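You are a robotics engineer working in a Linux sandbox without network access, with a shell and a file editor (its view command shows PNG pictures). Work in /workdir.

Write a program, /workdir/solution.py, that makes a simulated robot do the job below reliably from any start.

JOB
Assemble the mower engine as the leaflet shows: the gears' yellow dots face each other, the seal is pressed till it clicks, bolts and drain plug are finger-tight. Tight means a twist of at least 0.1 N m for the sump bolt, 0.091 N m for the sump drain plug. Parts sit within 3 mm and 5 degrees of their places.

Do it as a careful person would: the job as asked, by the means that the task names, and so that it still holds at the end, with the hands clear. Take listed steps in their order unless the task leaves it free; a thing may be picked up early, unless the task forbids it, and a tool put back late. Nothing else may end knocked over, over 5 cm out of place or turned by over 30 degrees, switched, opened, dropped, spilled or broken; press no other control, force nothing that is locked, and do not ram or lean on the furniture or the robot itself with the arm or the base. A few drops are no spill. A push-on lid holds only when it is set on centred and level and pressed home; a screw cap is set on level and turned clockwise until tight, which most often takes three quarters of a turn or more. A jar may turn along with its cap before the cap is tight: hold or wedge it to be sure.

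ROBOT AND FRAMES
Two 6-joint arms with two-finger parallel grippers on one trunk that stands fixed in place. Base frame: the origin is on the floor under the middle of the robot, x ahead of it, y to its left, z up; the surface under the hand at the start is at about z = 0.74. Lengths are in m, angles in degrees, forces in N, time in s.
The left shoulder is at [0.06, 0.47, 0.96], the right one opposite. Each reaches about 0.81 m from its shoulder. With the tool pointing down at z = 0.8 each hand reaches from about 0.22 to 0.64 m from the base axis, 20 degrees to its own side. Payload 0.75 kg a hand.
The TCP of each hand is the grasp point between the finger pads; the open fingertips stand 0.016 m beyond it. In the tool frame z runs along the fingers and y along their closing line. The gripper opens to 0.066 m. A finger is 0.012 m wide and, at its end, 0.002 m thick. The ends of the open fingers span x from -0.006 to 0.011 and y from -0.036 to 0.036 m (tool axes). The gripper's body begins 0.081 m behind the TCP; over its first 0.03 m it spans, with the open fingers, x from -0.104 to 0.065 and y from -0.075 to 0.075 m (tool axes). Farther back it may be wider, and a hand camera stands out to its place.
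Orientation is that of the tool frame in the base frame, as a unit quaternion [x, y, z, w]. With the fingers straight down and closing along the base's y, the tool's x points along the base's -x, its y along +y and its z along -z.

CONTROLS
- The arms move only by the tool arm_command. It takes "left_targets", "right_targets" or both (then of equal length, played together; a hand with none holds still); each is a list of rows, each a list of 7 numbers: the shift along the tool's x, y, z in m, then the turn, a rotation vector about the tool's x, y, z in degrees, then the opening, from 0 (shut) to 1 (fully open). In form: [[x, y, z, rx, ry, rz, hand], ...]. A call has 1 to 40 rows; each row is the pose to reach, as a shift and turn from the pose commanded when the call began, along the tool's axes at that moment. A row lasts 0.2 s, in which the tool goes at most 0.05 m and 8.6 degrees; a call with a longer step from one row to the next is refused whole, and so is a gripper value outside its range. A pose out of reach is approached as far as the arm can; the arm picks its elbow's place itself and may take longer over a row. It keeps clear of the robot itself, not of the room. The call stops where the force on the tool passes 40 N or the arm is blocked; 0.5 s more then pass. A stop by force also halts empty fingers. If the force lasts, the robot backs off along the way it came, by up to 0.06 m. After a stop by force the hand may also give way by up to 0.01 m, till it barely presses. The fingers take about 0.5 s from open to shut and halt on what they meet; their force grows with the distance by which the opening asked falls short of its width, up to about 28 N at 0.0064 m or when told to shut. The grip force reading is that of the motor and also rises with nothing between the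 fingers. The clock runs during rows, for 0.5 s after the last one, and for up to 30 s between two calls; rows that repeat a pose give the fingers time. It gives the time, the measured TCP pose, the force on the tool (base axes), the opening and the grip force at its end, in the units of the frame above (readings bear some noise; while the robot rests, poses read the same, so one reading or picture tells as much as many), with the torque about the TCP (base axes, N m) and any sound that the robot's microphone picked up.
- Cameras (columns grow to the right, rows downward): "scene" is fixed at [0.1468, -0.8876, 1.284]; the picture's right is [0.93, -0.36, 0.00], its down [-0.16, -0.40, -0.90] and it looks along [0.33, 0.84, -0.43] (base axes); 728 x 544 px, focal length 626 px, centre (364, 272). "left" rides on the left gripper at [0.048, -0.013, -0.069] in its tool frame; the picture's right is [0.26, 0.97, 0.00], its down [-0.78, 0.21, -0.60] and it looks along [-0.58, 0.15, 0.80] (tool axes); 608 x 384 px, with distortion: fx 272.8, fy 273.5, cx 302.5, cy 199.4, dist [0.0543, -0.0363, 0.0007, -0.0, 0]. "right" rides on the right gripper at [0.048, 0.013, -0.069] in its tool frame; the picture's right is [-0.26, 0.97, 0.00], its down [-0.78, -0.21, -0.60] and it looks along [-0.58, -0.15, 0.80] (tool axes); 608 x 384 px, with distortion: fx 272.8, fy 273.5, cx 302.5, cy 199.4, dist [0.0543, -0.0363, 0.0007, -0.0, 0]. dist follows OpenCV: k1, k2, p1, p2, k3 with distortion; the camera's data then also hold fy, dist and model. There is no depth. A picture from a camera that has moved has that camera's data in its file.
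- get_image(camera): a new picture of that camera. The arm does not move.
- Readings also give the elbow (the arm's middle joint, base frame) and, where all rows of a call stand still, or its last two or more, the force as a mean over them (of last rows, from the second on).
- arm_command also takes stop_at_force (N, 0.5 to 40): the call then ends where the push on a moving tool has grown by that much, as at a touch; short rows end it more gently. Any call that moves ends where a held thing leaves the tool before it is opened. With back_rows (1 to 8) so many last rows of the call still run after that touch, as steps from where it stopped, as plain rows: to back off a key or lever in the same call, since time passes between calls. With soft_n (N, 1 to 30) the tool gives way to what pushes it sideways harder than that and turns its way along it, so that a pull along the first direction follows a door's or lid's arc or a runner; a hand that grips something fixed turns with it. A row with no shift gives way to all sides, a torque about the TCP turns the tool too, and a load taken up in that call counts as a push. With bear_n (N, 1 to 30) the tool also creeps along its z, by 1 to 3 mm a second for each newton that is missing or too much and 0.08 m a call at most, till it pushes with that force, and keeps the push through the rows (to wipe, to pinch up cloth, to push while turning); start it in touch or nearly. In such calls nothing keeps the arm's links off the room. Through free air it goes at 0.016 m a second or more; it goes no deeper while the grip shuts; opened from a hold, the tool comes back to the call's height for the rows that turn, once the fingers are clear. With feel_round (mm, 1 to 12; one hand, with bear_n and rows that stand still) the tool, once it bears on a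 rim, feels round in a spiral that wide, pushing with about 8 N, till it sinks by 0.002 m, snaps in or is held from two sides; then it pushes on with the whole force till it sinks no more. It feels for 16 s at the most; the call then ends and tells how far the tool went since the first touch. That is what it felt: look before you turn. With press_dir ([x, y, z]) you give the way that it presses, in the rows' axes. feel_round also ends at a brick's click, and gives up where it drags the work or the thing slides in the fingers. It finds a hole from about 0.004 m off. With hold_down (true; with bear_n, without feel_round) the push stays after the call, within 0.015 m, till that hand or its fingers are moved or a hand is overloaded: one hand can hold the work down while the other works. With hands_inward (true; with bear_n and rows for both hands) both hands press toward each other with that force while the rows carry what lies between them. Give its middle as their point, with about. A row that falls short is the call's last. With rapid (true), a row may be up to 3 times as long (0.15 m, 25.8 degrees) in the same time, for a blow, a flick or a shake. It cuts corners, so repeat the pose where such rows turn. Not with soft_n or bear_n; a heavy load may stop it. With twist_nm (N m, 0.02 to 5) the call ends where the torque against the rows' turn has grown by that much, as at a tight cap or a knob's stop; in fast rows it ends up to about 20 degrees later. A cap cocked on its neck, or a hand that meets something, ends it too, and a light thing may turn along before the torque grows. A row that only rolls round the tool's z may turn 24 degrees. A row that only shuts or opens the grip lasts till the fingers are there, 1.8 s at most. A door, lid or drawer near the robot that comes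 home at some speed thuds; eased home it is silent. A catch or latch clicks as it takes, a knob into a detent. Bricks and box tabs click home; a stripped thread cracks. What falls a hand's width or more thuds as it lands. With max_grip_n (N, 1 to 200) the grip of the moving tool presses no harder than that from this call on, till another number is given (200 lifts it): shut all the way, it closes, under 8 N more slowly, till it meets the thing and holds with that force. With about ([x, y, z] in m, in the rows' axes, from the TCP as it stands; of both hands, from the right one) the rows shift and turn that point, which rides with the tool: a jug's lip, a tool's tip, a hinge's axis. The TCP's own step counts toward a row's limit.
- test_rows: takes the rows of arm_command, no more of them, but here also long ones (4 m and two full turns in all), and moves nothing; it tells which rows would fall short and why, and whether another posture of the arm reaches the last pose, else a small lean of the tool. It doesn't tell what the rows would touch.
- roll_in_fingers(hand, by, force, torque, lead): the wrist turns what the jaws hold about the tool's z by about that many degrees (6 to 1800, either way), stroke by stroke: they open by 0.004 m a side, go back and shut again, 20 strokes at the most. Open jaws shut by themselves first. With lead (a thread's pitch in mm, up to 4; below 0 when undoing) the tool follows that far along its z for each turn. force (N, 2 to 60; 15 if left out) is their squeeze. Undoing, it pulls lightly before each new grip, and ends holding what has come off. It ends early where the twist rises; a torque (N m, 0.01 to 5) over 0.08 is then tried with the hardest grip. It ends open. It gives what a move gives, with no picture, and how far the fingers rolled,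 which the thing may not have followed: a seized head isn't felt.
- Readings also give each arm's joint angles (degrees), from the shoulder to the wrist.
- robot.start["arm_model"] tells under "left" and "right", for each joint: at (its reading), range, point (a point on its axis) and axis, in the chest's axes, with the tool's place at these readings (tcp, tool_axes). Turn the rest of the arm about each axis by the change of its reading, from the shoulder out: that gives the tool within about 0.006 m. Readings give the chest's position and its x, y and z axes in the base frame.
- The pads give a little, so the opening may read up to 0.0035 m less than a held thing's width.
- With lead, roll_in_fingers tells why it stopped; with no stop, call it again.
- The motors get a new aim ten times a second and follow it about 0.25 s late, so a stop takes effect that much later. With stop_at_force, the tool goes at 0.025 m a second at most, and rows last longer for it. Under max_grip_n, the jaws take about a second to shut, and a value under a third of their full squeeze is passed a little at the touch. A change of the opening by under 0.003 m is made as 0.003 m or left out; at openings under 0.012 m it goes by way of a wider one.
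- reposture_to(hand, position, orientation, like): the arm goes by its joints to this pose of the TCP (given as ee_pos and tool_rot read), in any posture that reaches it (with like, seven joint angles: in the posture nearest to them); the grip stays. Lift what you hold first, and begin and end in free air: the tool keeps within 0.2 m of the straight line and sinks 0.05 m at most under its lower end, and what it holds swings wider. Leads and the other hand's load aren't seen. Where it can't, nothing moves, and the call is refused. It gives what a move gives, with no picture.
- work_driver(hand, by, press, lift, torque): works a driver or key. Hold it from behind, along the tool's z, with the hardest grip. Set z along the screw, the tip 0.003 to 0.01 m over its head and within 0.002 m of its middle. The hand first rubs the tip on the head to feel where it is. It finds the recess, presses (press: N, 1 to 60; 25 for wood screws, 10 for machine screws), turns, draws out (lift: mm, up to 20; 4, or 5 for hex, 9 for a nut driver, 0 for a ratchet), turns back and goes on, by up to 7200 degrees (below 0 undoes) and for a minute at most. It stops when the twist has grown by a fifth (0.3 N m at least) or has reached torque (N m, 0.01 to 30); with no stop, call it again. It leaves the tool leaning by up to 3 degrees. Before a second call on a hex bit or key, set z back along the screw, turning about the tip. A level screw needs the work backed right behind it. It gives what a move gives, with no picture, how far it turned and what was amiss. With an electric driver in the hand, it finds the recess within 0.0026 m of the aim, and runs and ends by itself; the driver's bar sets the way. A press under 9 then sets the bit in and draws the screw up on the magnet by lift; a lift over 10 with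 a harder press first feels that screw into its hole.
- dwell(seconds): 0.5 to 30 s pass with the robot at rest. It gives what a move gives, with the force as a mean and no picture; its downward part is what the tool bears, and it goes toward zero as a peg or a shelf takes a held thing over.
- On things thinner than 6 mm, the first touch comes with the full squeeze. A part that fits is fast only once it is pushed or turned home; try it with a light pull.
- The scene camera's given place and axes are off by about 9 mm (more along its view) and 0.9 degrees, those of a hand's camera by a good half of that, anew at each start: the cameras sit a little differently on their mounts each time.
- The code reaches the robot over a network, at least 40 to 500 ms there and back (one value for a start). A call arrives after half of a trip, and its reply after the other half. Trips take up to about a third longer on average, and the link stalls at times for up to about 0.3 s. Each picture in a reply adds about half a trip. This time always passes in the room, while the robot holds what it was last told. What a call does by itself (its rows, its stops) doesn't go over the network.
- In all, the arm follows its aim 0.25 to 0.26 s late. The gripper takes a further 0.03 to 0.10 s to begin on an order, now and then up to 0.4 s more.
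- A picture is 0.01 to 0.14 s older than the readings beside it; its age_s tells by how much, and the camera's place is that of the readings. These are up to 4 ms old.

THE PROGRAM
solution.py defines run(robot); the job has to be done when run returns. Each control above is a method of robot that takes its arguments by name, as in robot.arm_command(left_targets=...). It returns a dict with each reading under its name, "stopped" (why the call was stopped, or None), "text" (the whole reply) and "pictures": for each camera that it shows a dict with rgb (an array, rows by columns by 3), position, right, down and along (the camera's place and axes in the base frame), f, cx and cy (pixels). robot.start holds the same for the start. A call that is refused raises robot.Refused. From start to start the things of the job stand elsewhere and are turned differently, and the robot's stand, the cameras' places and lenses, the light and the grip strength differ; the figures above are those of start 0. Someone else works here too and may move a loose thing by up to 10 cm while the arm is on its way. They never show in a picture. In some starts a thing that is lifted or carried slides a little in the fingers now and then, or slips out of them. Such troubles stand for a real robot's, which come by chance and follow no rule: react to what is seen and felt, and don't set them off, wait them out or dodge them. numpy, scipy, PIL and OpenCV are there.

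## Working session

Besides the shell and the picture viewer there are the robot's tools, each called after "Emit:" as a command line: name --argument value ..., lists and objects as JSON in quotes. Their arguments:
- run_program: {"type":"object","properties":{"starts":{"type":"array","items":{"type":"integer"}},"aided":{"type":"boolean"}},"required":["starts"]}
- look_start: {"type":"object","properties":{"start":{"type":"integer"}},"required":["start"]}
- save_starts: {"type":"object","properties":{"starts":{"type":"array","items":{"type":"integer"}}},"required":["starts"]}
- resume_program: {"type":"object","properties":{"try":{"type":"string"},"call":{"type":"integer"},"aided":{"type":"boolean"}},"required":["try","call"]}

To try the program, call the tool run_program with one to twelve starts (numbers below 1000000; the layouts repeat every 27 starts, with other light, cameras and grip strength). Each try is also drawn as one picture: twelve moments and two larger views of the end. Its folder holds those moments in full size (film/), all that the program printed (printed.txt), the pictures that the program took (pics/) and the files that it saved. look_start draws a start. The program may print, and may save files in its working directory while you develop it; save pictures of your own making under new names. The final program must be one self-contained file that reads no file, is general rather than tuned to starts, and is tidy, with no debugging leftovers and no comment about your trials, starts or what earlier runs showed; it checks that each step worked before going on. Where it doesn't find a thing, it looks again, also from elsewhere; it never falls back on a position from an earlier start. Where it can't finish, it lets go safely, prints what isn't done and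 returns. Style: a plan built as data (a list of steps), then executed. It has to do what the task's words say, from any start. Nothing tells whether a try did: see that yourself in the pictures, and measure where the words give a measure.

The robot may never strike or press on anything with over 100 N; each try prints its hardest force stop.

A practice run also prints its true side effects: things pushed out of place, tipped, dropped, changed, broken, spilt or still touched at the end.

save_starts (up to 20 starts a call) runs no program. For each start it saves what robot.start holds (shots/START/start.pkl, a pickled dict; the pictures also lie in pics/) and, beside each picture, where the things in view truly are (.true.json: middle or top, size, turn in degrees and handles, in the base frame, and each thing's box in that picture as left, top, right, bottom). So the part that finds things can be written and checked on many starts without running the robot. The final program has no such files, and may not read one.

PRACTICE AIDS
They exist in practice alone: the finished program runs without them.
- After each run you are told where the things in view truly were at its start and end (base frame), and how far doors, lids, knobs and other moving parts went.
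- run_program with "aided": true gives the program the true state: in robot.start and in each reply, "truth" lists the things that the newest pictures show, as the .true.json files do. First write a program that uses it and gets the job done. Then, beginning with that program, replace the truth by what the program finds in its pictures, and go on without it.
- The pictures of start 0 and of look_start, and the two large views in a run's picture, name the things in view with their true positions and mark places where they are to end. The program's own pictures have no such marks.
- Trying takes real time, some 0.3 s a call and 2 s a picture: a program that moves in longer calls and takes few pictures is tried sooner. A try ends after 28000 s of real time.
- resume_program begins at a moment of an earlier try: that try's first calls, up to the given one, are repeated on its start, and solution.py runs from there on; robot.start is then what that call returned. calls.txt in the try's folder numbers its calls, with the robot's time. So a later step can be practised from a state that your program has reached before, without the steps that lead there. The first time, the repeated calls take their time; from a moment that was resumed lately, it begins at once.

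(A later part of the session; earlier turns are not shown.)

```bash
cd /workdir/dev/src; cat a_base.py c_arm.py
```

```text
"""Assembles the bottom end of a mower engine as its leaflet shows.

The robot first calibrates both arms on the grain of the bench and maps the parts by fitting
edge models to its hand cameras' pictures. Then it works through PLAN. Each part is looked at
again before it is taken, measured in the fingers, set in and checked on its seat.

Lengths are in metres and angles in radians, but for the shapes, which are drawn in millimetres.
Poses are 4 x 4 matrices in the robot's base frame.
"""
import copy
import functools
import itertools
from collections import Counter, namedtuple

import cv2
import numpy as np
from scipy.spatial.transform import Rotation

MM = 1e-3
DEG = np.pi / 180
BENCH = 0.74
UP = np.array([0.0, 0.0, 1.0])


class Trouble(Exception):
    """A step did not go as it should."""


# ---------------------------------------------------------------------------- geometry

def rot_x(a):
    c, s = np.cos(a), np.sin(a)
    return np.array([[1, 0, 0], [0, c, -s], [0, s, c]])


def rot_y(a):
    c, s = np.cos(a), np.sin(a)
    return np.array([[c, 0, s], [0, 1, 0], [-s, 0, c]])


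def rot_z(a):
    c, s = np.cos(a), np.sin(a)
    return np.array([[c, -s, 0], [s, c, 0], [0, 0, 1]])


def rot(vector):
    return cv2.Rodrigues(np.asarray(vector, float))[0]


def rotvec(matrix):
    return Rotation.from_matrix(matrix).as_rotvec()


def pose(position=(0, 0, 0), rotation=None):
    T = np.eye(4)
    T[:3, 3] = position
    if rotation is not None:
        T[:3, :3] = rotation
    return T


def inverse(T):
    return pose(-T[:3, :3].T @ T[:3, 3], T[:3, :3].T)


def carry(T, points):
    return np.asarray(points) @ T[:3, :3].T + T[:3, 3]


def shifted(T, by):
    return pose(T[:3, 3] + by, T[:3, :3])


def nudged(T, step):
    """T moved by step[:3] and turned about its own origin by step[3:], in base axes."""
    return pose(T[:3, 3] + step[:3], rot(step[3:]) @ T[:3, :3])


def turned(T, rotation, point):
    """T turned about a point."""
    return pose(point + rotation @ (T[:3, 3] - point), rotation @ T[:3, :3])


def gap(A, B):
    """The nudge that takes A to B."""
    return np.r_[B[:3, 3] - A[:3, 3], rotvec(B[:3, :3] @ A[:3, :3].T)]


def norm(v):
    return np.linalg.norm(v, axis=-1)


def unit(v):
    return v / np.maximum(norm(v), 1e-12)[..., None]


def wrap(a, period=2 * np.pi):
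    return (a + period / 2) % period - period / 2


def bearing(v):
    return np.arctan2(v[1], v[0])


def level(a):
    return np.array([np.cos(a), np.sin(a), 0.0])


def lean(T):
    return np.arccos(np.clip(T[2, 2], -1, 1))


def righting(axis, to=UP):
    """The smallest rotation that takes axis to another direction."""
    normal = np.cross(axis, to)
    return rot(unit(normal) * np.arctan2(norm(normal), axis @ to))


def tool_axes(heading, pitch=0.0):
    """Fingers down, the camera facing along heading, the tips swung that way by pitch."""
    return rot_z(heading) @ rot_y(-pitch) @ np.diag([-1.0, 1.0, -1.0])


# ---------------------------------------------------------------------------- kinematics

class Chain:
    """The six joints of one arm: waist, shoulder, elbow, forearm roll, wrist, tool roll."""

    UPPER, BEND, FORE, HAND = np.hypot(0.3, 0.06), np.arctan2(0.06, 0.3), 0.3, 0.1997
    FLANGE = np.array([[0.0, 0, 1], [0, 1, 0], [-1, 0, 0]])
    LOW = np.array([-170, -95, 22, -150, 9, -168]) * DEG
    HIGH = np.array([170, 70, 165, 150, 120, 168]) * DEG

    def __init__(self, side, shoulder):
        self.side, self.shoulder = side, shoulder

    def links(self, q, longer=(0.0, 0.0)):
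        """The tool's pose, and each joint's axis and a point on it."""
        s = self.side
        waist = rot_z(s * q[0])
        elbow = self.shoulder + (waist @ rot_y(q[1] + self.BEND))[:, 2] * (self.UPPER + longer[0])
        fore = waist @ rot_y(q[1] + q[2] - np.pi / 2)
        wrist = elbow + fore[:, 0] * (self.FORE + longer[1])
        rolled = fore @ rot_x(s * q[3])
        hand = rolled @ rot_y(q[4]) @ rot_x(s * q[5])
        axes = np.array([s * UP, waist[:, 1], waist[:, 1], s * fore[:, 0], rolled[:, 1], s * hand[:, 0]])
        points = np.array([self.shoulder, self.shoulder, elbow, wrist, wrist, wrist])
        return pose(wrist + hand[:, 0] * self.HAND, hand @ self.FLANGE), axes, points

    def forward(self, q):
        return self.links(q)[0]

    def jacobian(self, q, point=None):
        T, axes, points = self.links(q)
        return np.vstack([np.cross(axes, (T[:3, 3] if point is None else point) - points).T, axes.T])

    def weight(self, q, burden=0.0):
        """The torque on each joint of the arm's own weight, and of so many kilograms in its fingers."""
        T, axes, points = self.links(q)
        torque = np.zeros(6)
        for mass, centre, joints in ((0.8, (points[1] + points[2]) / 2, 2), (0.6, (points[2] + points[3]) / 2, 3),
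                                     (0.7, carry(T, [-0.01, 0, -0.12]), 6), (burden, carry(T, [0, 0, 0.01]), 6)):
            arm = centre - points
            torque[:joints] += (9.81 * mass * (axes[:, 1] * arm[:, 0] - axes[:, 0] * arm[:, 1]))[:joints]
        return torque

    def strain(self, q, T, burden):
        """The weight's torque on the shoulder, for stacks of joint angles with their poses."""
        elbow = self.UPPER * np.sin(q[..., 1] + self.BEND)
        wrist = elbow + self.FORE * np.sin(q[..., 1] + q[..., 2])
        offset = T[..., :2, 3] - self.shoulder[:2]
        tool = offset[..., 0] * np.cos(q[..., 0]) + offset[..., 1] * np.sin(self.side * q[..., 0])
        return 9.81 * (0.7 * elbow + 0.72 * wrist + (0.28 + burden) * tool)

    def backward(self, T):
        """The joint angles for a pose or a stack of poses, elbow up; not numbers out of reach."""
        w = T[..., :3, 3] - T[..., :3, 2] * self.HAND - self.shoulder
        d = np.where((norm(w) > 0.1) & (norm(w) < self.UPPER + self.FORE), norm(w), np.nan)
        heading = np.arctan2(w[..., 1], w[..., 0])
        at_shoulder = np.arccos((self.UPPER ** 2 + d * d - self.FORE ** 2) / (2 * self.UPPER * d))
        at_elbow = np.arccos((self.UPPER ** 2 + self.FORE ** 2 - d * d) / (2 * self.UPPER * self.FORE))
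        shoulder = np.arctan2(norm(w[..., :2]), w[..., 2]) - at_shoulder - self.BEND
        elbow = np.pi - at_elbow + self.BEND
        c, s, dip = np.cos(heading), np.sin(heading), shoulder + elbow - np.pi / 2
        fore = np.stack([c * np.cos(dip), s * np.cos(dip), -np.sin(dip), -s, c, 0 * c,
                         c * np.sin(dip), s * np.sin(dip), np.cos(dip)], -1).reshape(*d.shape, 3, 3)
        M = fore @ T[..., :3, :3] @ self.FLANGE.T
        return np.stack([self.side * heading, shoulder, elbow, self.side * np.arctan2(M[..., 1, 0], -M[..., 2, 0]),
                         np.arccos(np.clip(M[..., 0, 0], -1, 1)), self.side * np.arctan2(M[..., 0, 1], M[..., 0, 2])], -1)

    def leeway(self, q):
        """How far the joint nearest to the end of its range is from it."""
        return np.nan_to_num(np.minimum(q - self.LOW, self.HIGH - q).min(-1), nan=-1.0)

    def from_reply(self, reply, hand):
        """Joint angles that fit all of a reply's rounded readings best."""
        q = np.array(reply[hand + '_joint angles'])[[0, 1, 3, 4, 5, 6]] * DEG
        read = pose(reply[hand + '_ee_pos'], Rotation.from_quat(reply[hand + '_tool_rot']).as_matrix())
        T, _, points = self.links(q)
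        at_elbow = self.jacobian(q, points[2])[:3] * [1, 1, 0, 0, 0, 0]
        scale = np.repeat([1e4, 8e2], 3)
        A = np.vstack([self.jacobian(q) * scale[:, None], at_elbow * 1e4, np.eye(6) * 1.6e3])
        b = np.r_[gap(T, read) * scale, (reply[hand + '_elbow'] - points[2]) * 1e4, np.zeros(6)]
        return q + np.linalg.lstsq(A, b, rcond=None)[0]




# ---------------------------------------------------------------------------- arms

OPEN = 66 * MM
FINGER = np.array([(9.0, 0, 15.2), (-0.3, 0, 14.9), (-1.7, 0, 13.2), (8.8, 2.1, 14.2), (-1.2, 2.1, 13.6),
                   (-22.8, 5.9, -45.5), (20, 5, -40), (20.6, 27.7, -44.4), (-14, 24, -45),
                   (-26, 8, -60), (14, 8, -60), (15, 30, -60), (-18, 30, -60)]) * MM


def finger_corners(width):
    """The corners of the two fingers in the tool's frame."""
    return [(FINGER + [0, width / 2, 0]) * [1, side, 1] for side in (1, -1)]


def eased(count):
    return [t * t * (3 - 2 * t) for t in np.arange(1, count + 1) / count]


class Arm:
    """One arm with its camera. Its poses are true ones, by way of the calibrated errors."""

    # joint zeros, camera's place and turn, give under weight, base's place and lean, link lengths
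    SPREAD = np.r_[np.array([0.7, 0.7, 0.7, 4, 3, 2]) * DEG, [5 * MM] * 3, np.array([0.5, 0.5, 0.1]) * DEG,
                   np.array([0.1, 0.15, 0.1]) * DEG, [2 * MM] * 3, [0.3 * DEG] * 2, [1 * MM] * 2]
    # how far a joint trails its aim, how much it gives to a N m, and how its resting place scatters
    PLAY = np.array([0.15, 0.75, 0.38, 0.15, 0.17, 0.15]) * DEG
    GIVE = np.array([0, 0.195, 0.08, 0.5, 0.5, 0]) * DEG
    SPRING = np.array([1.3, 0.26, 0.14, 3, 0.8, 3]) * DEG
    SCATTER = np.array([0.06, 0.1, 0.11, 0.08, 0.13, 0.1]) * DEG
    # the torque (N m) against which the shoulder still rises freely
    STRENGTH = 9.35

    def __init__(self, robot, hand):
        self.robot, self.hand = robot, hand
        self.side = -1 if hand == 'left' else 1
        self.chain = Chain(self.side, np.array([0.06, -0.47 * self.side, 0.96]))
        self.errors, self.tips, self.wood, self.heard = np.zeros(len(self.SPREAD)), np.eye(4), None, ''
        self.read(robot.start)
        self.mount = inverse(self.chain.forward(self.q)) @ View(robot.start['pictures'][hand]).T
        self.aim, self.sure, self.opening, self.burden = self.q.copy(), False, OPEN, 0.0
        self.leads = np.array([-self.PLAY, self.PLAY])

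    def read(self, reply):
        self.q = self.chain.from_reply(reply, self.hand)
        self.width = reply[self.hand + '_gripper_width']
        self.force = np.array(reply[self.hand + '_contact_force'])
        self.heard += str(reply.get('heard') or '')
        return reply

    def hand_pose(self, q, e):
        bent = q + e[:6] + np.r_[0, e[12:14], 0, e[14], 0] * self.chain.weight(q)
        T = turned(self.chain.links(bent, e[20:22])[0], rot([e[18], e[19], 0]), self.chain.shoulder)
        return shifted(T, e[15:18])

    def camera_pose(self, q, errors=None):
        e = self.errors if errors is None else errors
        return self.hand_pose(q, e) @ nudged(self.mount, e[6:12])

    def tool_pose(self, q):
        return self.hand_pose(q, self.errors) @ self.tips

    @property
    def tool(self):
        return self.tool_pose(self.q)

    @property
    def strained(self):
        return self.chain.strain(self.q, self.tool, self.burden) > self.STRENGTH

    def joints_for(self, T):
        """The readings at which the tool truly has this pose; None out of reach."""
        q = self.rough_joints(T)
        if self.chain.leeway(q) < -5 * DEG:
            return None
        for _ in range(3):
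            q = q + np.linalg.solve(self.chain.jacobian(q + self.errors[:6]), gap(self.tool_pose(q), T))
        return q if self.chain.leeway(q) > 0 and norm(gap(self.tool_pose(q), T)) < 1e-4 else None

    def rough_joints(self, T):
        moved = T.copy()
        moved[..., :3, 3] -= self.errors[15:18] + T[..., :3, 2] * self.tips[2, 3]
        return self.chain.backward(moved) - self.errors[:6]

    def sag(self, q):
        """The joints give twice as much to a load as to the weight that their motors know of."""
        return -self.GIVE * self.chain.weight(q, 2 * self.burden)

    def rows_between(self, a, b):
        way = gap(self.chain.forward(a), self.chain.forward(b))
        rolls_only = np.abs(a - b)[:5].max() < 1e-9
        return max(norm(way[:3]) / 0.042, norm(way[3:]) / ((18 if rolls_only else 7.5) * DEG), 1e-6)

    def bridged(self, aims):
        """These aims, with more between those that are too far apart for one row."""
        return [q for a, b in zip([self.aim, *aims], aims) for q in np.linspace(a, b, int(self.rows_between(a, b) / 1.1) + 2)[1:]]

    def send(self, aims, opening=None, **options):
        """Plays joint aims as rows; says whether all of them ran."""
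        aims, opening = self.bridged(aims), self.opening if opening is None else opening
        for first in range(0, len(aims), 40):
            back = inverse(self.chain.forward(self.aim))
            steps = [back @ self.chain.forward(q) for q in aims[first:first + 40]]
            rows = [[*map(float, T[:3, 3]), *map(float, rotvec(T[:3, :3]) / DEG), float(np.clip(opening / OPEN, 0, 1))]
                    for T in steps]
            self.reply = self.read(self.robot.arm_command(**{self.hand + '_targets': rows}, **options))
            self.aim, self.opening = aims[first:first + 40][-1], opening
            trace(self)  #dev
            if self.reply['stopped'] or 'out of reach' in self.reply['text']:
                self.aim, self.sure = self.q + self.sag(self.q), False
                return False
        return True

    def resume(self):
        """In free air, makes the commanded pose known again."""
        if not self.sure:
            self.aim = self.q + self.sag(self.q)
            T = self.chain.forward(self.aim)
            try:
                self.read(self.robot.reposture_to(hand=self.hand, position=T[:3, 3].tolist(),
                                                  orientation=Rotation.from_matrix(T[:3, :3]).as_quat().tolist()))
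                self.sure = True
            except self.robot.Refused:
                pass

    def follow(self, path, extra=0.0, free=True, **options):
        """Leads the joints through these readings, each by as much as its friction asks."""
        steps = np.diff([self.q, *path], axis=0)
        travel = np.abs(steps).sum(0)
        lead, aims = self.leads.mean(0), []
        for q, step in zip(path, steps):
            lead = np.where((travel > 0.04 * DEG) & (step != 0), np.where(step > 0, self.leads[1], self.leads[0]), lead)
            aims.append(q + self.sag(q) + lead + extra)
        ran = self.send(aims, **options)
        if ran and free:
            short = np.clip(path[-1] - self.q, -0.5 * DEG, 0.5 * DEG) * (travel > 1.5 * DEG)
            self.leads += short * (0.15 * (self.leads == lead) + 0.1)
        return ran

    def paced(self, way, pace):
        """Rows along a close-set way of readings, with a gentle start and end."""
        rows = np.cumsum([0, *map(self.rows_between, way, way[1:])])
        count = int(rows[-1] / pace) + 4
        speeds = np.minimum(np.minimum(np.arange(count), np.arange(count)[::-1]) + 0.7, 3)
        return list(np.array([np.interp(np.cumsum(speeds) / speeds.sum() * rows[-1], rows, joint) for joint in np.transpose(way)]).T)

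    def swing(self, q):
        """Goes by the joints to these readings."""
        return self.follow(self.paced(np.linspace(self.q, q, 20), 1.0) + [q])

    def ladder(self, q):
        """Readings from these straight up, or up by the shoulder where the arm cannot."""
        rungs = [q]
        while len(rungs) < 15:
            higher = self.joints_for(shifted(self.tool_pose(rungs[-1]), UP * 15 * MM))
            steady = higher is not None and np.abs(higher - rungs[-1]).max() < 12 * DEG
            rungs.append(higher if steady else rungs[-1] - np.eye(6)[1] * 1.5 * DEG)
        return rungs

    def readings(self, poses):
        path = [self.joints_for(T) for T in poses]
        if any(q is None for q in path):
            raise Trouble('the %s arm does not reach' % self.hand)
        return path

    def glide(self, T, speed=0.06, free=True):
        """Goes in a straight line to this pose."""
        start = self.tool
        way = gap(start, T)
        rows = int(max(norm(way[:3]), norm(way[3:]) * 0.2) / speed / 0.2) + 2
        return self.follow(self.readings([nudged(start, way * t) for t in eased(rows)]), free=free)

    def settle(self, T, point, slack, patience):
        """Trims the pose till it is within slack of T, as seen at a point, by the joints that do it best.

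        The rows of slack weigh a nudge. As the joints come to rest by chance, the slack grows with the tries.
        """
        in_tool, extra = carry(inverse(T), point), np.zeros(6)
        for attempt in range(4 * patience):
            here = self.tool @ pose(in_tool)
            miss = slack @ gap(here, T @ pose(in_tool))
            if norm(miss) < 1 + (attempt / patience) ** 2:
                return
            J = slack @ self.chain.jacobian(self.q + self.errors[:6], here[:3, 3])
            options, stiff = [], self.chain.strain(self.q, here, self.burden) > self.STRENGTH + 0.4
            for chosen in np.array(list(itertools.product((0, 1), repeat=6)))[1:]:
                A = J * chosen
                step = np.linalg.solve(A.T @ A + np.eye(6) / (10 * DEG) ** 2, A.T @ miss)
                if step[1] >= 0 or not stiff:
                    options.append((norm(miss - A @ step) ** 2 + ((A * self.SCATTER) ** 2).sum(), step))
            goal = self.q + min(options, key=lambda option: option[0])[1]
            if not self.follow([goal], extra):
                break
            extra = 0.8 * extra + 0.35 * np.clip(goal - self.q, -0.4 * DEG, 0.4 * DEG)
        raise Trouble('the %s arm is held up' % self.hand)

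    def bear(self, T, force, rows=4):
        """Leans on what the tool touches at this pose with a straight force."""
        q, = self.readings([T])
        torque = self.chain.jacobian(q + self.errors[:6])[:3].T @ force
        aim = q + self.sag(q) + self.SPRING * torque + self.PLAY * np.tanh(self.SPRING * torque / self.PLAY)
        return self.send([self.aim + (aim - self.aim) * t for t in eased(rows)] + [aim])

    def relax(self):
        self.bear(self.tool, np.zeros(3), 3)

    def haul(self, T):
        """Lifts a heavy load to the height of this pose and draws it in till the shoulder has strength to spare.

        Far out the shoulder only creeps, so the elbow does the lifting.
        """
        across = np.cross(UP, unit((T[:3, 3] - self.chain.shoulder) * [1, 1, 0]))
        kept, free = np.vstack([np.r_[across, 0, 0, 0], np.eye(6)[2:]]), [0, 2, 3, 4, 5]
        for _ in range(250):
            below = T[2, 3] - self.tool[2, 3]
            if not self.strained and below < 12 * MM:
                return
            for rise in (30 * MM, 10 * MM, 0, -10 * MM):
                q, goal = self.q.copy(), shifted(T, UP * min(rise - below, 0))
                for _ in range(3):
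                    q[free] += np.linalg.solve((kept @ self.chain.jacobian(q))[:, free], kept @ gap(self.tool_pose(q), goal))
                if self.chain.leeway(q) > -3 * DEG:
                    break
            aim = q + self.sag(q) - np.eye(6)[1] * 2.3 * DEG
            if not self.send([self.aim + (aim - self.aim) * t for t in eased(6)] + [aim] * 24):
                break
            note('haul', self.q / DEG, self.tool[2, 3] - T[2, 3], float(self.chain.strain(self.q, self.tool, self.burden)))  #dev
        raise Trouble('the %s arm cannot lift its load' % self.hand)

    def grip(self, opening):
        self.send([self.aim] * 3, opening)

    def roll(self, angle, opening, **options):
        """Sets the fingers, then rolls them clockwise; says whether they got all the way."""
        return self.send([self.aim] * 2 + [self.aim + np.eye(6)[5] * self.side * angle], opening, **options)

    def look(self):
        view = View(self.robot.get_image(camera=self.hand)['pictures'][self.hand])
        seen = self.chain.backward(view.T @ inverse(self.mount))
        if np.abs(seen - self.q).max() > 0.06 * DEG:
            self.q = seen
        view.arm, view.q, view.width = self, self.q.copy(), self.width
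        return self.place(view)

    def place(self, view):
        view.tool, view.T = self.tool_pose(view.q), self.camera_pose(view.q)
        view.hide([carry(view.tool, corners) for corners in finger_corners(view.width)])
        return view
```

```bash
cd /workdir/dev/src; sed -n 1,270p j_shop.py
```

```text
# ---------------------------------------------------------------------------- the work

PAD = np.array([4, 0, 13]) * MM
SEEN = 0.62


def slacks(sideways, height, turn):
    """Weights for a nudge, from how much is allowed in mm and degrees."""
    return np.diag(1 / np.r_[np.array([sideways, sideways, height]) * MM, [turn * DEG] * 3])


class Load:
    """A thing in the fingers."""

    def __init__(self, arm, thing, hold, grip):
        self.arm, self.thing, self.hold, self.origin, self.score = arm, thing, hold, thing.T, 1.0
        inside = inverse(arm.tool) @ thing.T
        pinched = carry(inside, carry(grip, PAD))
        if not hold.roll:
            inside = turned(inside, righting(inside[:3, 2], unit(inside[:3, 2] * [1, 0, 1])), pinched)
        if thing.kind in THREADED:
            inside = spun(inside, wrap(bearing(inside[1, :2]) - 90 * DEG, 60 * DEG))
        self.inside = shifted(inside, [0, -pinched[1], 0])

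    @property
    def T(self):
        return self.arm.tool @ self.inside

    @property
    def grip(self):
        return inverse(self.inside)

    @property
    def lost(self):
        return self.score < 0.5 or self.arm.width < (0.75 * self.hold.width - 1.5) * MM

    def tool_for(self, T):
        return T @ self.grip

    def measure(self, others):
        """Looks how the thing lies in the fingers now, where it may have slid or swung."""
        view = self.arm.look()
        axes, pinch, own = view.tool[:3, :3], carry(view.tool, PAD), self.T[:3, 2]

        def drawn(T):
            thing, lever = self.thing.at(T), T[:3, 3] - pinch
            likely = np.vstack([freedom((0.7, 0.3, 0.5), (0.5, 2, 0), axes, lever), np.r_[np.cross(own, lever), own] * DEG])
            thing.T = refine(T, sightings(thing, [view], others, 8 * MM), likely, (5, 3, 2, 1.5, 1.5))
            return rate(thing, sightings(thing, [view], others), others), thing.T

        score, T = drawn(self.T)
        if score < 0.9 * self.score:
            sights = sightings(self.thing.at(self.T), [view], others, 25 * MM)
            swings = [axes[:, 1] * a for a in range(-32, 33, 4)] + [own * a for a in range(-12, 13, 2) if self.thing.kind == 'gasket']
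            slides = np.array([np.r_[axes @ [x, 0, z], 0, 0, 0] for x in range(-8, 9) for z in range(-4, 11)]) * MM
            other = drawn(search([turned(self.T, rot(swing * DEG), pinch) for swing in swings], sights, slides, 1.5 * MM)[0])
            note('slid?', score, other[0], gap(self.inside, inverse(view.tool) @ other[1]) / SCALE)  #dev
            score, T = other if other[0] > score + 0.1 else (score, T)
        note('measure', self.thing.kind, gap(self.inside, inverse(view.tool) @ T) / SCALE, score, self.arm.width / MM, view=view, things=[self.thing.at(T)])  #dev
        self.inside, self.score = inverse(view.tool) @ T if score > 0.5 else self.inside, score

    def check(self, others):
        self.measure(others)
        if self.lost:
            raise Trouble('the %s is not in the fingers' % self.thing.kind)


class Shop:
    """The two arms and what is known of the things on the bench."""

    def __init__(self, robot):
        self.robot = robot
        self.arms = [Arm(robot, hand) for hand in ('left', 'right')]
        self.things, self.mounted, self.bench, self.load, self.surveys = [], [], None, None, 0

    @property
    def loose(self):
        return [thing for thing in self.things if thing.kind not in FIXTURES and thing not in self.mounted]

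    def others(self, without):
        return [thing for thing in self.things if thing is not without]

    def relief(self, without=None):
        return Relief(self.others(without))

    def place_of(self, step, height):
        for thing in self.things:
            if thing.kind == 'crankcase':
                return thing.T @ pose(np.r_[step.at, height] * MM, rot_z(step.turn))
        raise Trouble('the crankcase is not to be seen')

    # ------------------------------------------------------------------------ getting about

    def move(self, arm, goal):
        """Brings an arm to these readings by a way that is clear of everything."""
        load = self.load if self.load and self.load.arm is arm else None
        relief, points = self.relief(load and load.thing), hand_points(max(arm.width, arm.opening))
        if load:
            points = np.vstack([points, load.thing.at(load.inside).points(400)])

        def room(way):
            return relief.room(np.array([arm.tool_pose(q) for q in way]), points, 0.6, 12 * MM)

        def across(i, j, arch):
            t = np.linspace(0, 1, int(np.abs((up[i] - down[j]) * [3, 3, 2, 1, 1, 0.7]).sum() / (5 * DEG)) + 3)[:, None]
            return up[i] + (down[j] - up[i]) * t - np.sin(np.pi * t) * np.eye(6)[1] * arch * 5 * DEG

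        arm.resume()
        if arm.strained:
            self.draw_in()
        up, down = arm.ladder(arm.q), arm.ladder(goal)
        rungs = [range(room(ladder).argmax(), len(ladder), 2) for ladder in (up, down)]
        best = -1.0, None
        for choice in sorted(itertools.product(*rungs, (0, 1, 2, 4)), key=lambda c: c[0] + c[1] + 2.5 * c[2]):
            best = max(best, (room(across(*choice)).min(), choice))
            if best[0] > 11 * MM:
                break
        note('move', arm.hand, best) if best[0] < 11 * MM else 0  #dev
        if best[0] < 2 * MM:
            raise Trouble('there is no clear way for the %s arm' % arm.hand)
        i, j, _ = best[1]
        legs = (up[:i + 1], 0.55), (across(*best[1]), 1.0), (down[j::-1], 0.55)
        if not arm.follow([q for way, pace in legs if len(way) > 1 for q in arm.paced(way, pace)] + [goal]):
            raise Trouble('the %s arm was stopped on its way' % arm.hand)

    def draw_in(self):
        """Hauls the load toward the shoulder, high enough to pass over what is in the way."""
        arm, relief = self.load.arm, self.relief(self.load.thing)
        inward, points = unit((arm.chain.shoulder - arm.tool[:3, 3]) * [1, 1, 0]), self.load.thing.at(self.load.inside).points()
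        for rise in np.arange(30, 150, 10) * MM:
            way = np.array([shifted(arm.tool, UP * rise + inward * step * MM) for step in range(-10, 120, 10)])
            if relief.room(way, points, 0.6, 12 * MM).min() > 11 * MM:
                break
        arm.haul(shifted(arm.tool, UP * rise))

    def travel(self, arm, T):
        """Brings a tool to a pose, with the other arm out of the way."""
        goal = arm.joints_for(T)
        if goal is None:
            raise Trouble('the %s arm does not reach' % arm.hand)
        self.park([other for other in self.arms if other is not arm])
        self.move(arm, goal)

    def park(self, arms):
        for arm in sorted(arms, key=lambda arm: -arm.side * arm.tool[1, 3]):
            if np.abs(arm.q - station(arm, *PARK))[:5].max() > 5 * DEG:
                self.move(arm, station(arm, *PARK))

    # ------------------------------------------------------------------------ looking

    def survey(self):
        """Pictures of the whole bench from both hands, each time from other places."""
        aside = np.array([3, 0, 0, 0, 0, 12]) * DEG * (0, 1, -1, 2, -2)[self.surveys % 5]
        views, self.surveys = [], self.surveys + 1
        self.park(self.arms)
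        for arm in self.arms:
            arm.opening = OPEN
            for place in SURVEY:
                self.move(arm, np.clip(station(arm, *place) + aside, Chain.LOW, Chain.HIGH))
                views.append(arm.look())
            self.park([arm])
        return views

    def get_ready(self):
        views = self.survey()
        if calibrate(self.arms, views) > 0.5 * MM:
            views += self.survey()
            calibrate(self.arms, views)
        for arm in self.arms:
            find_fingertips(arm, views)
        self.things, self.bench = find_all(views, EVERYTHING, [])
        keep(self, views)  #dev

    def take_stock(self):
        """Looks the bench over again, and seeks the things that are not where they were."""
        views = self.survey()
        for thing in self.loose:
            seen = fit(thing, views, self.things)
            note('stock', thing.kind, thing.middle, seen.score) if seen.score < 0.9 else 0  #dev
            if seen.score > 0.8:
                thing.T = seen.T
            else:
                self.things.remove(thing)
        missing = Counter(EVERYTHING) - Counter(thing.kind for thing in self.things)
        found = find_all(views, list(missing.elements()), self.things, self.bench)[0]
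        note('found', *[(t.kind, t.middle / MM, float(lean(t.T) / DEG), t.score) for t in found])  #dev
        self.things += found
        keep(self, views)  #dev

    def recognise(self, arm, thing):
        """Looks whether a thing is still about where it was, and notes more exactly where."""
        view = arm.look()
        seen = fit(thing, [view], self.things, 3 * MM, respin=False)
        if seen.score < 0.85:
            other = fit(thing, [view], self.things, 12 * MM)
            seen = other if other.score > seen.score + 0.1 else seen
        note('recognise', thing.kind, gap(thing.T, seen.T) / SCALE, seen.score, view=view, things=[seen])  #dev
        if seen.score < SEEN:
            raise Trouble('the %s is not where it was' % thing.kind)
        thing.T = seen.T

    def gauge(self, arm, thing):
        """Looks where along its axis a thing has ended, and how it is turned; says whether it shows at all."""
        view, looks, others = arm.look(), LOOKS[thing.kind], self.others(thing)
        turns = np.arange(0, 60 if thing.kind in THREADED else 1, 10) * DEG
        steps, fits = lattice(0.5 * MM, 0.5 * MM, np.arange(-3, 4) * MM), []
        for rise in np.arange(0, 25, 6) * MM:
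            seen = thing.at(shifted(thing.T, UP * rise))
            sights = sightings(seen, [view], others, 6 * MM)
            seen.T = search([spun(seen.T, turn) for turn in turns], sights, steps, MM)[0]
            if looks.dot:
                facing, dotted = face_dot(seen, sights, others)
                seen.T = facing if dotted else seen.T
            seen.T = refine(seen.T, sights, freedom((0.3, 0.3, 2), (0.3, 0.3, 2 * bool(looks.repeats))))
            fits.append((rate(seen, sightings(seen, [view], others), others) - rise / (150 * MM), seen.T))
        score, T = max(fits, key=lambda option: option[0])
        note('gauge', thing.kind, gap(thing.T, T) / SCALE, score, view=view, things=[thing.at(T)])  #dev
        if score > SEEN:
            thing.T = T
        return score > SEEN

    # ------------------------------------------------------------------------ handling

    def close_on(self, thing, pick):
        """From right above, goes down to a thing and grips it."""
        arm, tool = pick.arm, thing.T @ pick.grip
        near = shifted(tool, UP * np.clip(thing.points()[:, 2].max() - carry(tool, PAD)[2] + 5 * MM, 8 * MM, 22 * MM))
        arm.glide(near)
        arm.settle(near, carry(near, PAD), slacks(1.0, 1.5, 1.5), 5)
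        arm.glide(tool, 0.03)
        arm.settle(tool, carry(tool, PAD), slacks(1.0, 0.7, 1.5), 6)
        note('at grip', gap(arm.tool, tool) / SCALE)  #dev
        self.recognise(arm, thing)
        if norm(carry(thing.T @ pick.grip, PAD) - carry(tool, PAD)) > 4 * MM:
            raise Trouble('the %s has moved under the fingers' % thing.kind)
        arm.grip(GENTLE.get(thing.kind, 0.0))
        arm.burden = BURDENS.get(thing.kind, 0.0)
        self.load = Load(arm, thing, pick.hold, squared(pick.grip, pick.hold))
        note('shut', arm.width / MM, arm.reply[arm.hand + '_finger_force'], gap(inverse(pick.grip), self.load.inside) / SCALE)  #dev

    def take(self, thing, pick):
        arm, relief = pick.arm, self.relief(thing)
        widths = np.minimum(pick.hold.across * MM + np.array([14, 10, 6]) * MM, OPEN)
        _, arm.opening = cheapest((awkwardness(arm, thing.T @ pick.grip[None], HOVER, relief, w)[0] - w / (8 * MM), w) for w in widths)
        self.travel(arm, shifted(thing.T @ pick.grip, UP * HOVER))
        self.recognise(arm, thing)
        self.close_on(thing, pick)
        if arm.strained:
            self.draw_in()
        else:
            arm.glide(shifted(arm.tool, UP * HOVER))
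        self.load.check(self.others(thing))

    def let_go(self, rise):
        load, arm = self.load, self.load.arm
        arm.relax()
        load.thing.T, self.load, arm.burden = load.T, None, 0.0
        arm.grip(min((load.hold.across + 5) * MM, OPEN))
        arm.glide(shifted(arm.tool, UP * rise))

    def put_down(self, T):
        load, arm = self.load, self.load.arm
        self.travel(arm, shifted(load.tool_for(T), UP * HOVER))
        load.measure(self.others(load.thing))
        arm.glide(shifted(load.tool_for(T), UP * 6 * MM))
        arm.settle(shifted(load.tool_for(T), UP * 6 * MM), T[:3, 3], slacks(1.5, 2, 1), 3)
        arm.glide(shifted(load.tool_for(T), UP * -1 * MM), 0.02, free=False)
        note('down', gap(load.T, T) / SCALE)  #dev
```

```bash
cd /workdir/dev/src; sed -n 271,520p j_shop.py
```

```text
        self.let_go(HOVER)
        load.thing.T = pose([*load.thing.T[:2, 3], T[2, 3]], T[:3, :3])

    def uncover(self, thing):
        """Lays aside what lies on a thing."""
        for other in self.loose:
            resting = other.at(shifted(other.T, -UP * 2 * MM))
            if other.middle[2] > thing.middle[2] + MM and overlap(thing, [resting]) > 0.1:
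                routes = Routes(self, next(step for step in PLAN if step.kind == other.kind), other)
                pick = routes.easiest()
                self.take(other, pick)
                self.put_down(routes.spot_for(self.load))
                self.recognise(pick.arm, other)

    def fetch(self, step):
        """Takes a part for this step, with stops on the bench if need be; returns its pose for letting go."""
        parts = [thing for thing in self.loose if thing.kind == step.kind]
        if not parts:
            raise Trouble('the %s is not to be seen' % step.kind)
        for thing in parts:
            self.uncover(thing)
        for detour in DETOUR * np.array([1, 4, 8, 100]):
            options = [Routes(self, step, thing) for thing in parts]
            pick, routes = min(((routes.best_pick(detour), routes) for routes in options), key=lambda option: option[0].cost)
            note('pick', step.kind, pick.arm.hand, pick.cost, pick.hold, float(np.arccos(-(routes.thing.T @ pick.grip)[2, 2]) / DEG))  #dev
            if not np.isfinite(pick.cost):
                break
            self.take(routes.thing, pick)
            cost, goal = routes.seating(pick.arm, self.load.grip, pick.hold)
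            onward, spot = routes.stopover(pick.arm, self.load.grip, pick.hold) if cost > routes.least + detour else (np.inf, None)
            if onward + detour < cost:
                self.put_down(spot)
                self.recognise(pick.arm, routes.thing)
                parts = [routes.thing]
            elif np.isfinite(cost):
                return goal
            else:
                break
        raise Trouble('no hand can bring the %s to its place' % step.kind)

    # ------------------------------------------------------------------------ fitting

    def mount(self, step):
        goal = self.fetch(step)
        arm, thing, hold = self.load.arm, self.load.thing, self.load.hold
        rise = max(HOVER, (step.mouths[0] - step.release + 12) * MM)
        goal = Insertion(self, step, goal).enter()
        for _ in range(3):
            Insertion(self, step, goal).bottom()
            grip, spin = self.load.grip, bearing((inverse(goal) @ self.load.T)[:, 0])
            self.let_go(rise)
            thing.T = spun(shifted(goal, UP * (step.seat - step.release) * MM), spin)
            if not self.gauge(arm, thing):
                raise Trouble('the %s does not show in its place' % step.kind)
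            miss = gap(goal, thing.T)
            if miss[2] < 2.2 * MM and (abs(miss[5]) < 3 * DEG or step.kind not in KEYED):
                thing.T = shifted(thing.T, goal[:3, 3] + UP * (step.seat - step.release) * MM - thing.T[:3, 3])
                return self.mounted.append(thing)
            self.close_on(thing, Pick(0, arm, hold, grip))
        raise Trouble('the %s does not go home' % step.kind)

    def stand_over(self, point, tip, opening, swing, without):
        """Brings this point of a hand over a point, as upright as it reaches; returns the arm and the pose there."""
        relief, options = self.relief(without), []
        for arm in self.arms:
            outward = bearing(point - arm.chain.shoulder)
            for slant, turn in [(0, turn) for turn in range(-90, 91, 15)] + [(slant, 0) for slant in range(2, 31, 2)]:
                tool = pose(point, tool_axes(outward + turn * DEG, slant * DEG)) @ pose(-tip)
                sweep = np.array([spun(tool, angle) for angle in (-swing, 0, swing)])
                options.append((awkwardness(arm, sweep, HOVER, relief, opening).max() + slant / 4 + abs(turn) / 90, arm, tool))
        cost, arm, tool = cheapest(options)
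        note('stand', arm.hand, cost, float(np.arccos(-tool[2, 2]) / DEG))  #dev
        if not np.isfinite(cost):
            raise Trouble('no hand reaches the %s' % without.kind)
        arm.opening = opening
        self.travel(arm, shifted(tool, UP * HOVER))
        return arm, tool

    def screw(self, step, thing):
        """Turns a hexagon clockwise, stroke by stroke, till the wrist twice in a row feels it tight."""
        hold, seat, tip = HOLDS[step.kind][0], self.place_of(step, step.seat), np.array([0, 0, 11 * MM])
        opening = (hold.across + 7) * MM
        arm, home = self.stand_over(carry(seat, UP * (hold.floor + 5.5) * MM), tip, opening, 60 * DEG, thing)
        stroke = (120 if home[2, 2] < -np.cos(7 * DEG) else 60) * DEG
        thing.T = seat
        height = (thing.T[2, 3] - seat[2, 3]) if self.gauge(arm, thing) else (step.release - step.seat - 2) * MM
        arm.glide(spun(shifted(home, UP * (height + 14 * MM)), -stroke / 2))
        tight = 0
        for count in range(int(10 * 360 * DEG / stroke)):
            tool = spun(shifted(home, UP * max(height - THREAD * count * stroke / (360 * DEG), 0)), -stroke / 2)
            if count == 0 or not arm.sure:
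                arm.resume()
                arm.glide(tool, 0.03)
            arm.settle(tool, carry(tool, tip), slacks(1.6, 1.5, 4), 3)
            before = arm.q[5]  #dev
            tight = 0 if arm.roll(stroke, 0.0, twist_nm=0.15) else tight + 1
            note('stroke', count, (arm.q[5] - before) / DEG, arm.width / MM, gap(arm.tool, tool)[:3] / MM, arm.force) if tight or count % 6 == 0 else 0  #dev
            if tight:
                arm.grip(opening)
            else:
                arm.roll(-stroke, opening)
            if tight == 2:
                break
        arm.resume()
        arm.glide(shifted(home, UP * HOVER))
        thing.T = seat
        if tight < 2 or (self.gauge(arm, thing) and thing.T[2, 3] > seat[2, 3] + 2.2 * MM):
            raise Trouble('the %s does not get tight' % step.kind)

    def press(self, step, thing):
        """Presses a ring home with a fingertip on each side of the crank."""
        thing.T = seat = self.place_of(step, step.seat)
        top, tip = carry(thing.T, UP * thing.shape.high[2]), np.array([4, 0, 15]) * MM
        arm, home = self.stand_over(top, tip, 27 * MM, 0.0, thing)
        proud = thing.T[2, 3] - seat[2, 3] if self.gauge(arm, thing) else (step.release - step.seat) * MM
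        for height in (HOVER + 5 * MM, proud + 4 * MM):
            arm.glide(shifted(home, UP * height), 0.03)
            arm.settle(shifted(home, UP * height), top + UP * height, slacks(0.7, 1.5, 1), 8)
        arm.heard = ''
        arm.glide(shifted(home, UP * 2 * MM), 0.012, free=False)
        for force in range(6, 40, 5):
            clicked = 'click' in arm.heard or 'snap' in arm.heard
            arm.bear(shifted(home, UP * (arm.tool[2, 3] - home[2, 3])), -UP * force)
            note('press', force, gap(home, arm.tool) / SCALE, arm.force, clicked)  #dev
            if clicked:
                break
        arm.relax()
        arm.glide(shifted(home, UP * (HOVER + 10 * MM)))
        thing.T = seat
        if not clicked and not (self.gauge(arm, thing) and thing.T[2, 3] < seat[2, 3] + 1.5 * MM):
            raise Trouble('the %s does not click' % step.kind)

    # ------------------------------------------------------------------------ the job

    def free_hands(self):
        """Puts back what a hand may still hold."""
        if self.load and self.load.arm.width > 2 * MM:
            self.put_down(self.load.origin)
        self.load = None
        for arm in self.arms:
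            arm.burden = 0.0

    def carry_out(self, number, step):
        for attempt in range(ATTEMPTS):
            try:
                if attempt:
                    self.free_hands()
                    if len(self.mounted) == number:
                        self.take_stock()
                if len(self.mounted) == number:
                    self.mount(step)
                return step.finish and getattr(self, step.finish)(step, self.mounted[number])
            except Trouble as trouble:
                note('TROUBLE', trouble)  #dev
                print('Trouble: %s.' % trouble)
        raise Trouble('the %s could not be fitted' % step.kind)


class Insertion:
    """Leads the load down its axis to the pose for letting go."""

    def __init__(self, shop, step, goal):
        self.load, self.arm, self.step, self.goal, self.shop = shop.load, shop.load.arm, step, goal, shop
        self.offset = np.zeros(3)

    def part_at(self, height):
        return shifted(self.goal, UP * (height - self.step.release) * MM + self.offset)

    def tool_at(self, height):
        return self.load.tool_for(self.part_at(height))

    @property
    def height(self):
        return (self.load.T[2, 3] - self.goal[2, 3]) / MM + self.step.release

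    def push(self, to, most):
        """Leans on the part, harder whenever it sinks no more; says whether it got down to this height."""
        for force in np.arange(12, most + 1, 6):
            before = np.inf
            while to < self.height < before - 0.5:
                before = self.height
                self.arm.bear(self.tool_at(self.height), -UP * force)
                note('bear', force, self.height - self.step.release, gap(self.arm.tool, self.tool_at(self.height)) / SCALE, self.arm.force)  #dev
        return self.height <= to

    def sink(self, to, force):
        to = max(to, self.step.release + 1 + (self.step.kind == 'plug'))
        if self.height > to:
            self.arm.glide(self.tool_at(to - 4), 0.012, free=False)
            note('sunk', self.height - to, gap(self.arm.tool, self.tool_at(self.height)) / SCALE, self.arm.force)  #dev
        return self.push(to, force)

    def caught(self):
        """The plug has nothing to guide it, so it gets its first turn here; then it has to withstand a light pull."""
        if self.step.kind != 'plug':
            return True
        arm, part = self.arm, self.part_at(self.height - 2.5)
        parts = [spun(part, -FIRST_TURN * t) for t in eased(10)]
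        arm.follow(arm.readings([self.load.tool_for(T) for T in parts]), free=False)
        before = self.height
        arm.glide(shifted(arm.tool, UP * 6 * MM), 0.02, free=False)
        note('pulled', self.height - before, self.arm.force)  #dev
        if self.height < before + 2:
            self.goal = spun(self.goal, -FIRST_TURN)
            return True
        arm.glide(shifted(arm.tool, UP * 6 * MM))
        return False

    def enter(self):
        """Gets the part past each mouth on its way, with tries round about; returns the pose for letting go."""
        arm, step, others = self.arm, self.step, self.shop.others(self.load.thing)
        self.shop.travel(arm, self.tool_at(step.mouths[0] + 12))
        self.load.check(others)
        for mouth in step.mouths:
            for attempt in range(8):
                self.offset = level(attempt * 137.5 * DEG) * np.sqrt(max(attempt - 1, 0)) * 0.6 * MM
                arm.glide(self.tool_at(mouth + 3), 0.03)
                if attempt:
                    self.load.check(others)
                arm.settle(self.tool_at(mouth + 3), self.part_at(mouth + 3)[:3, 3], slacks(0.5, 1.5, 1.0), 10)
                note('over mouth', gap(arm.tool, self.tool_at(mouth + 3)) / SCALE, view=arm.look(), things=[self.load.thing.at(self.load.T)])  #dev
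                if self.sink(mouth - 4, min(step.force, 18 + 6 * attempt)) and self.sink(mouth - 12, step.force) and self.caught():
                    break
            else:
                raise Trouble('the %s does not go in' % step.kind)
        return self.goal

    def bottom(self):
        if self.height > self.step.release + 1 or abs(gap(self.load.T, self.goal)[5]) > 1.5 * DEG:
            self.arm.glide(self.tool_at(self.step.release - 3), 0.03, free=False)
        self.push(self.step.release + 0.5, self.step.force)
        note('seated', self.height - self.step.release, gap(self.arm.tool, self.tool_at(self.height)) / SCALE, self.arm.force, view=self.arm.look(), things=[self.load.thing.at(self.load.T)])  #dev
        if self.load.lost:
            raise Trouble('the %s has left the fingers' % self.step.kind)


def run(robot):
    shop, done = Shop(robot), 0
    try:
        shop.get_ready()
        for number, step in enumerate(PLAN):
            shop.carry_out(number, step)
            done += 1
    except (Trouble, robot.Refused) as trouble:
        print('Stopped, as %s. Not done: %s.' % (trouble, ', '.join(step.kind for step in PLAN[done:])))
    for tidy in (shop.free_hands, lambda: shop.park(shop.arms)):
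        try:
            tidy()
        except (Trouble, robot.Refused) as trouble:
            print('The hands may not be clear, as %s.' % trouble)
```

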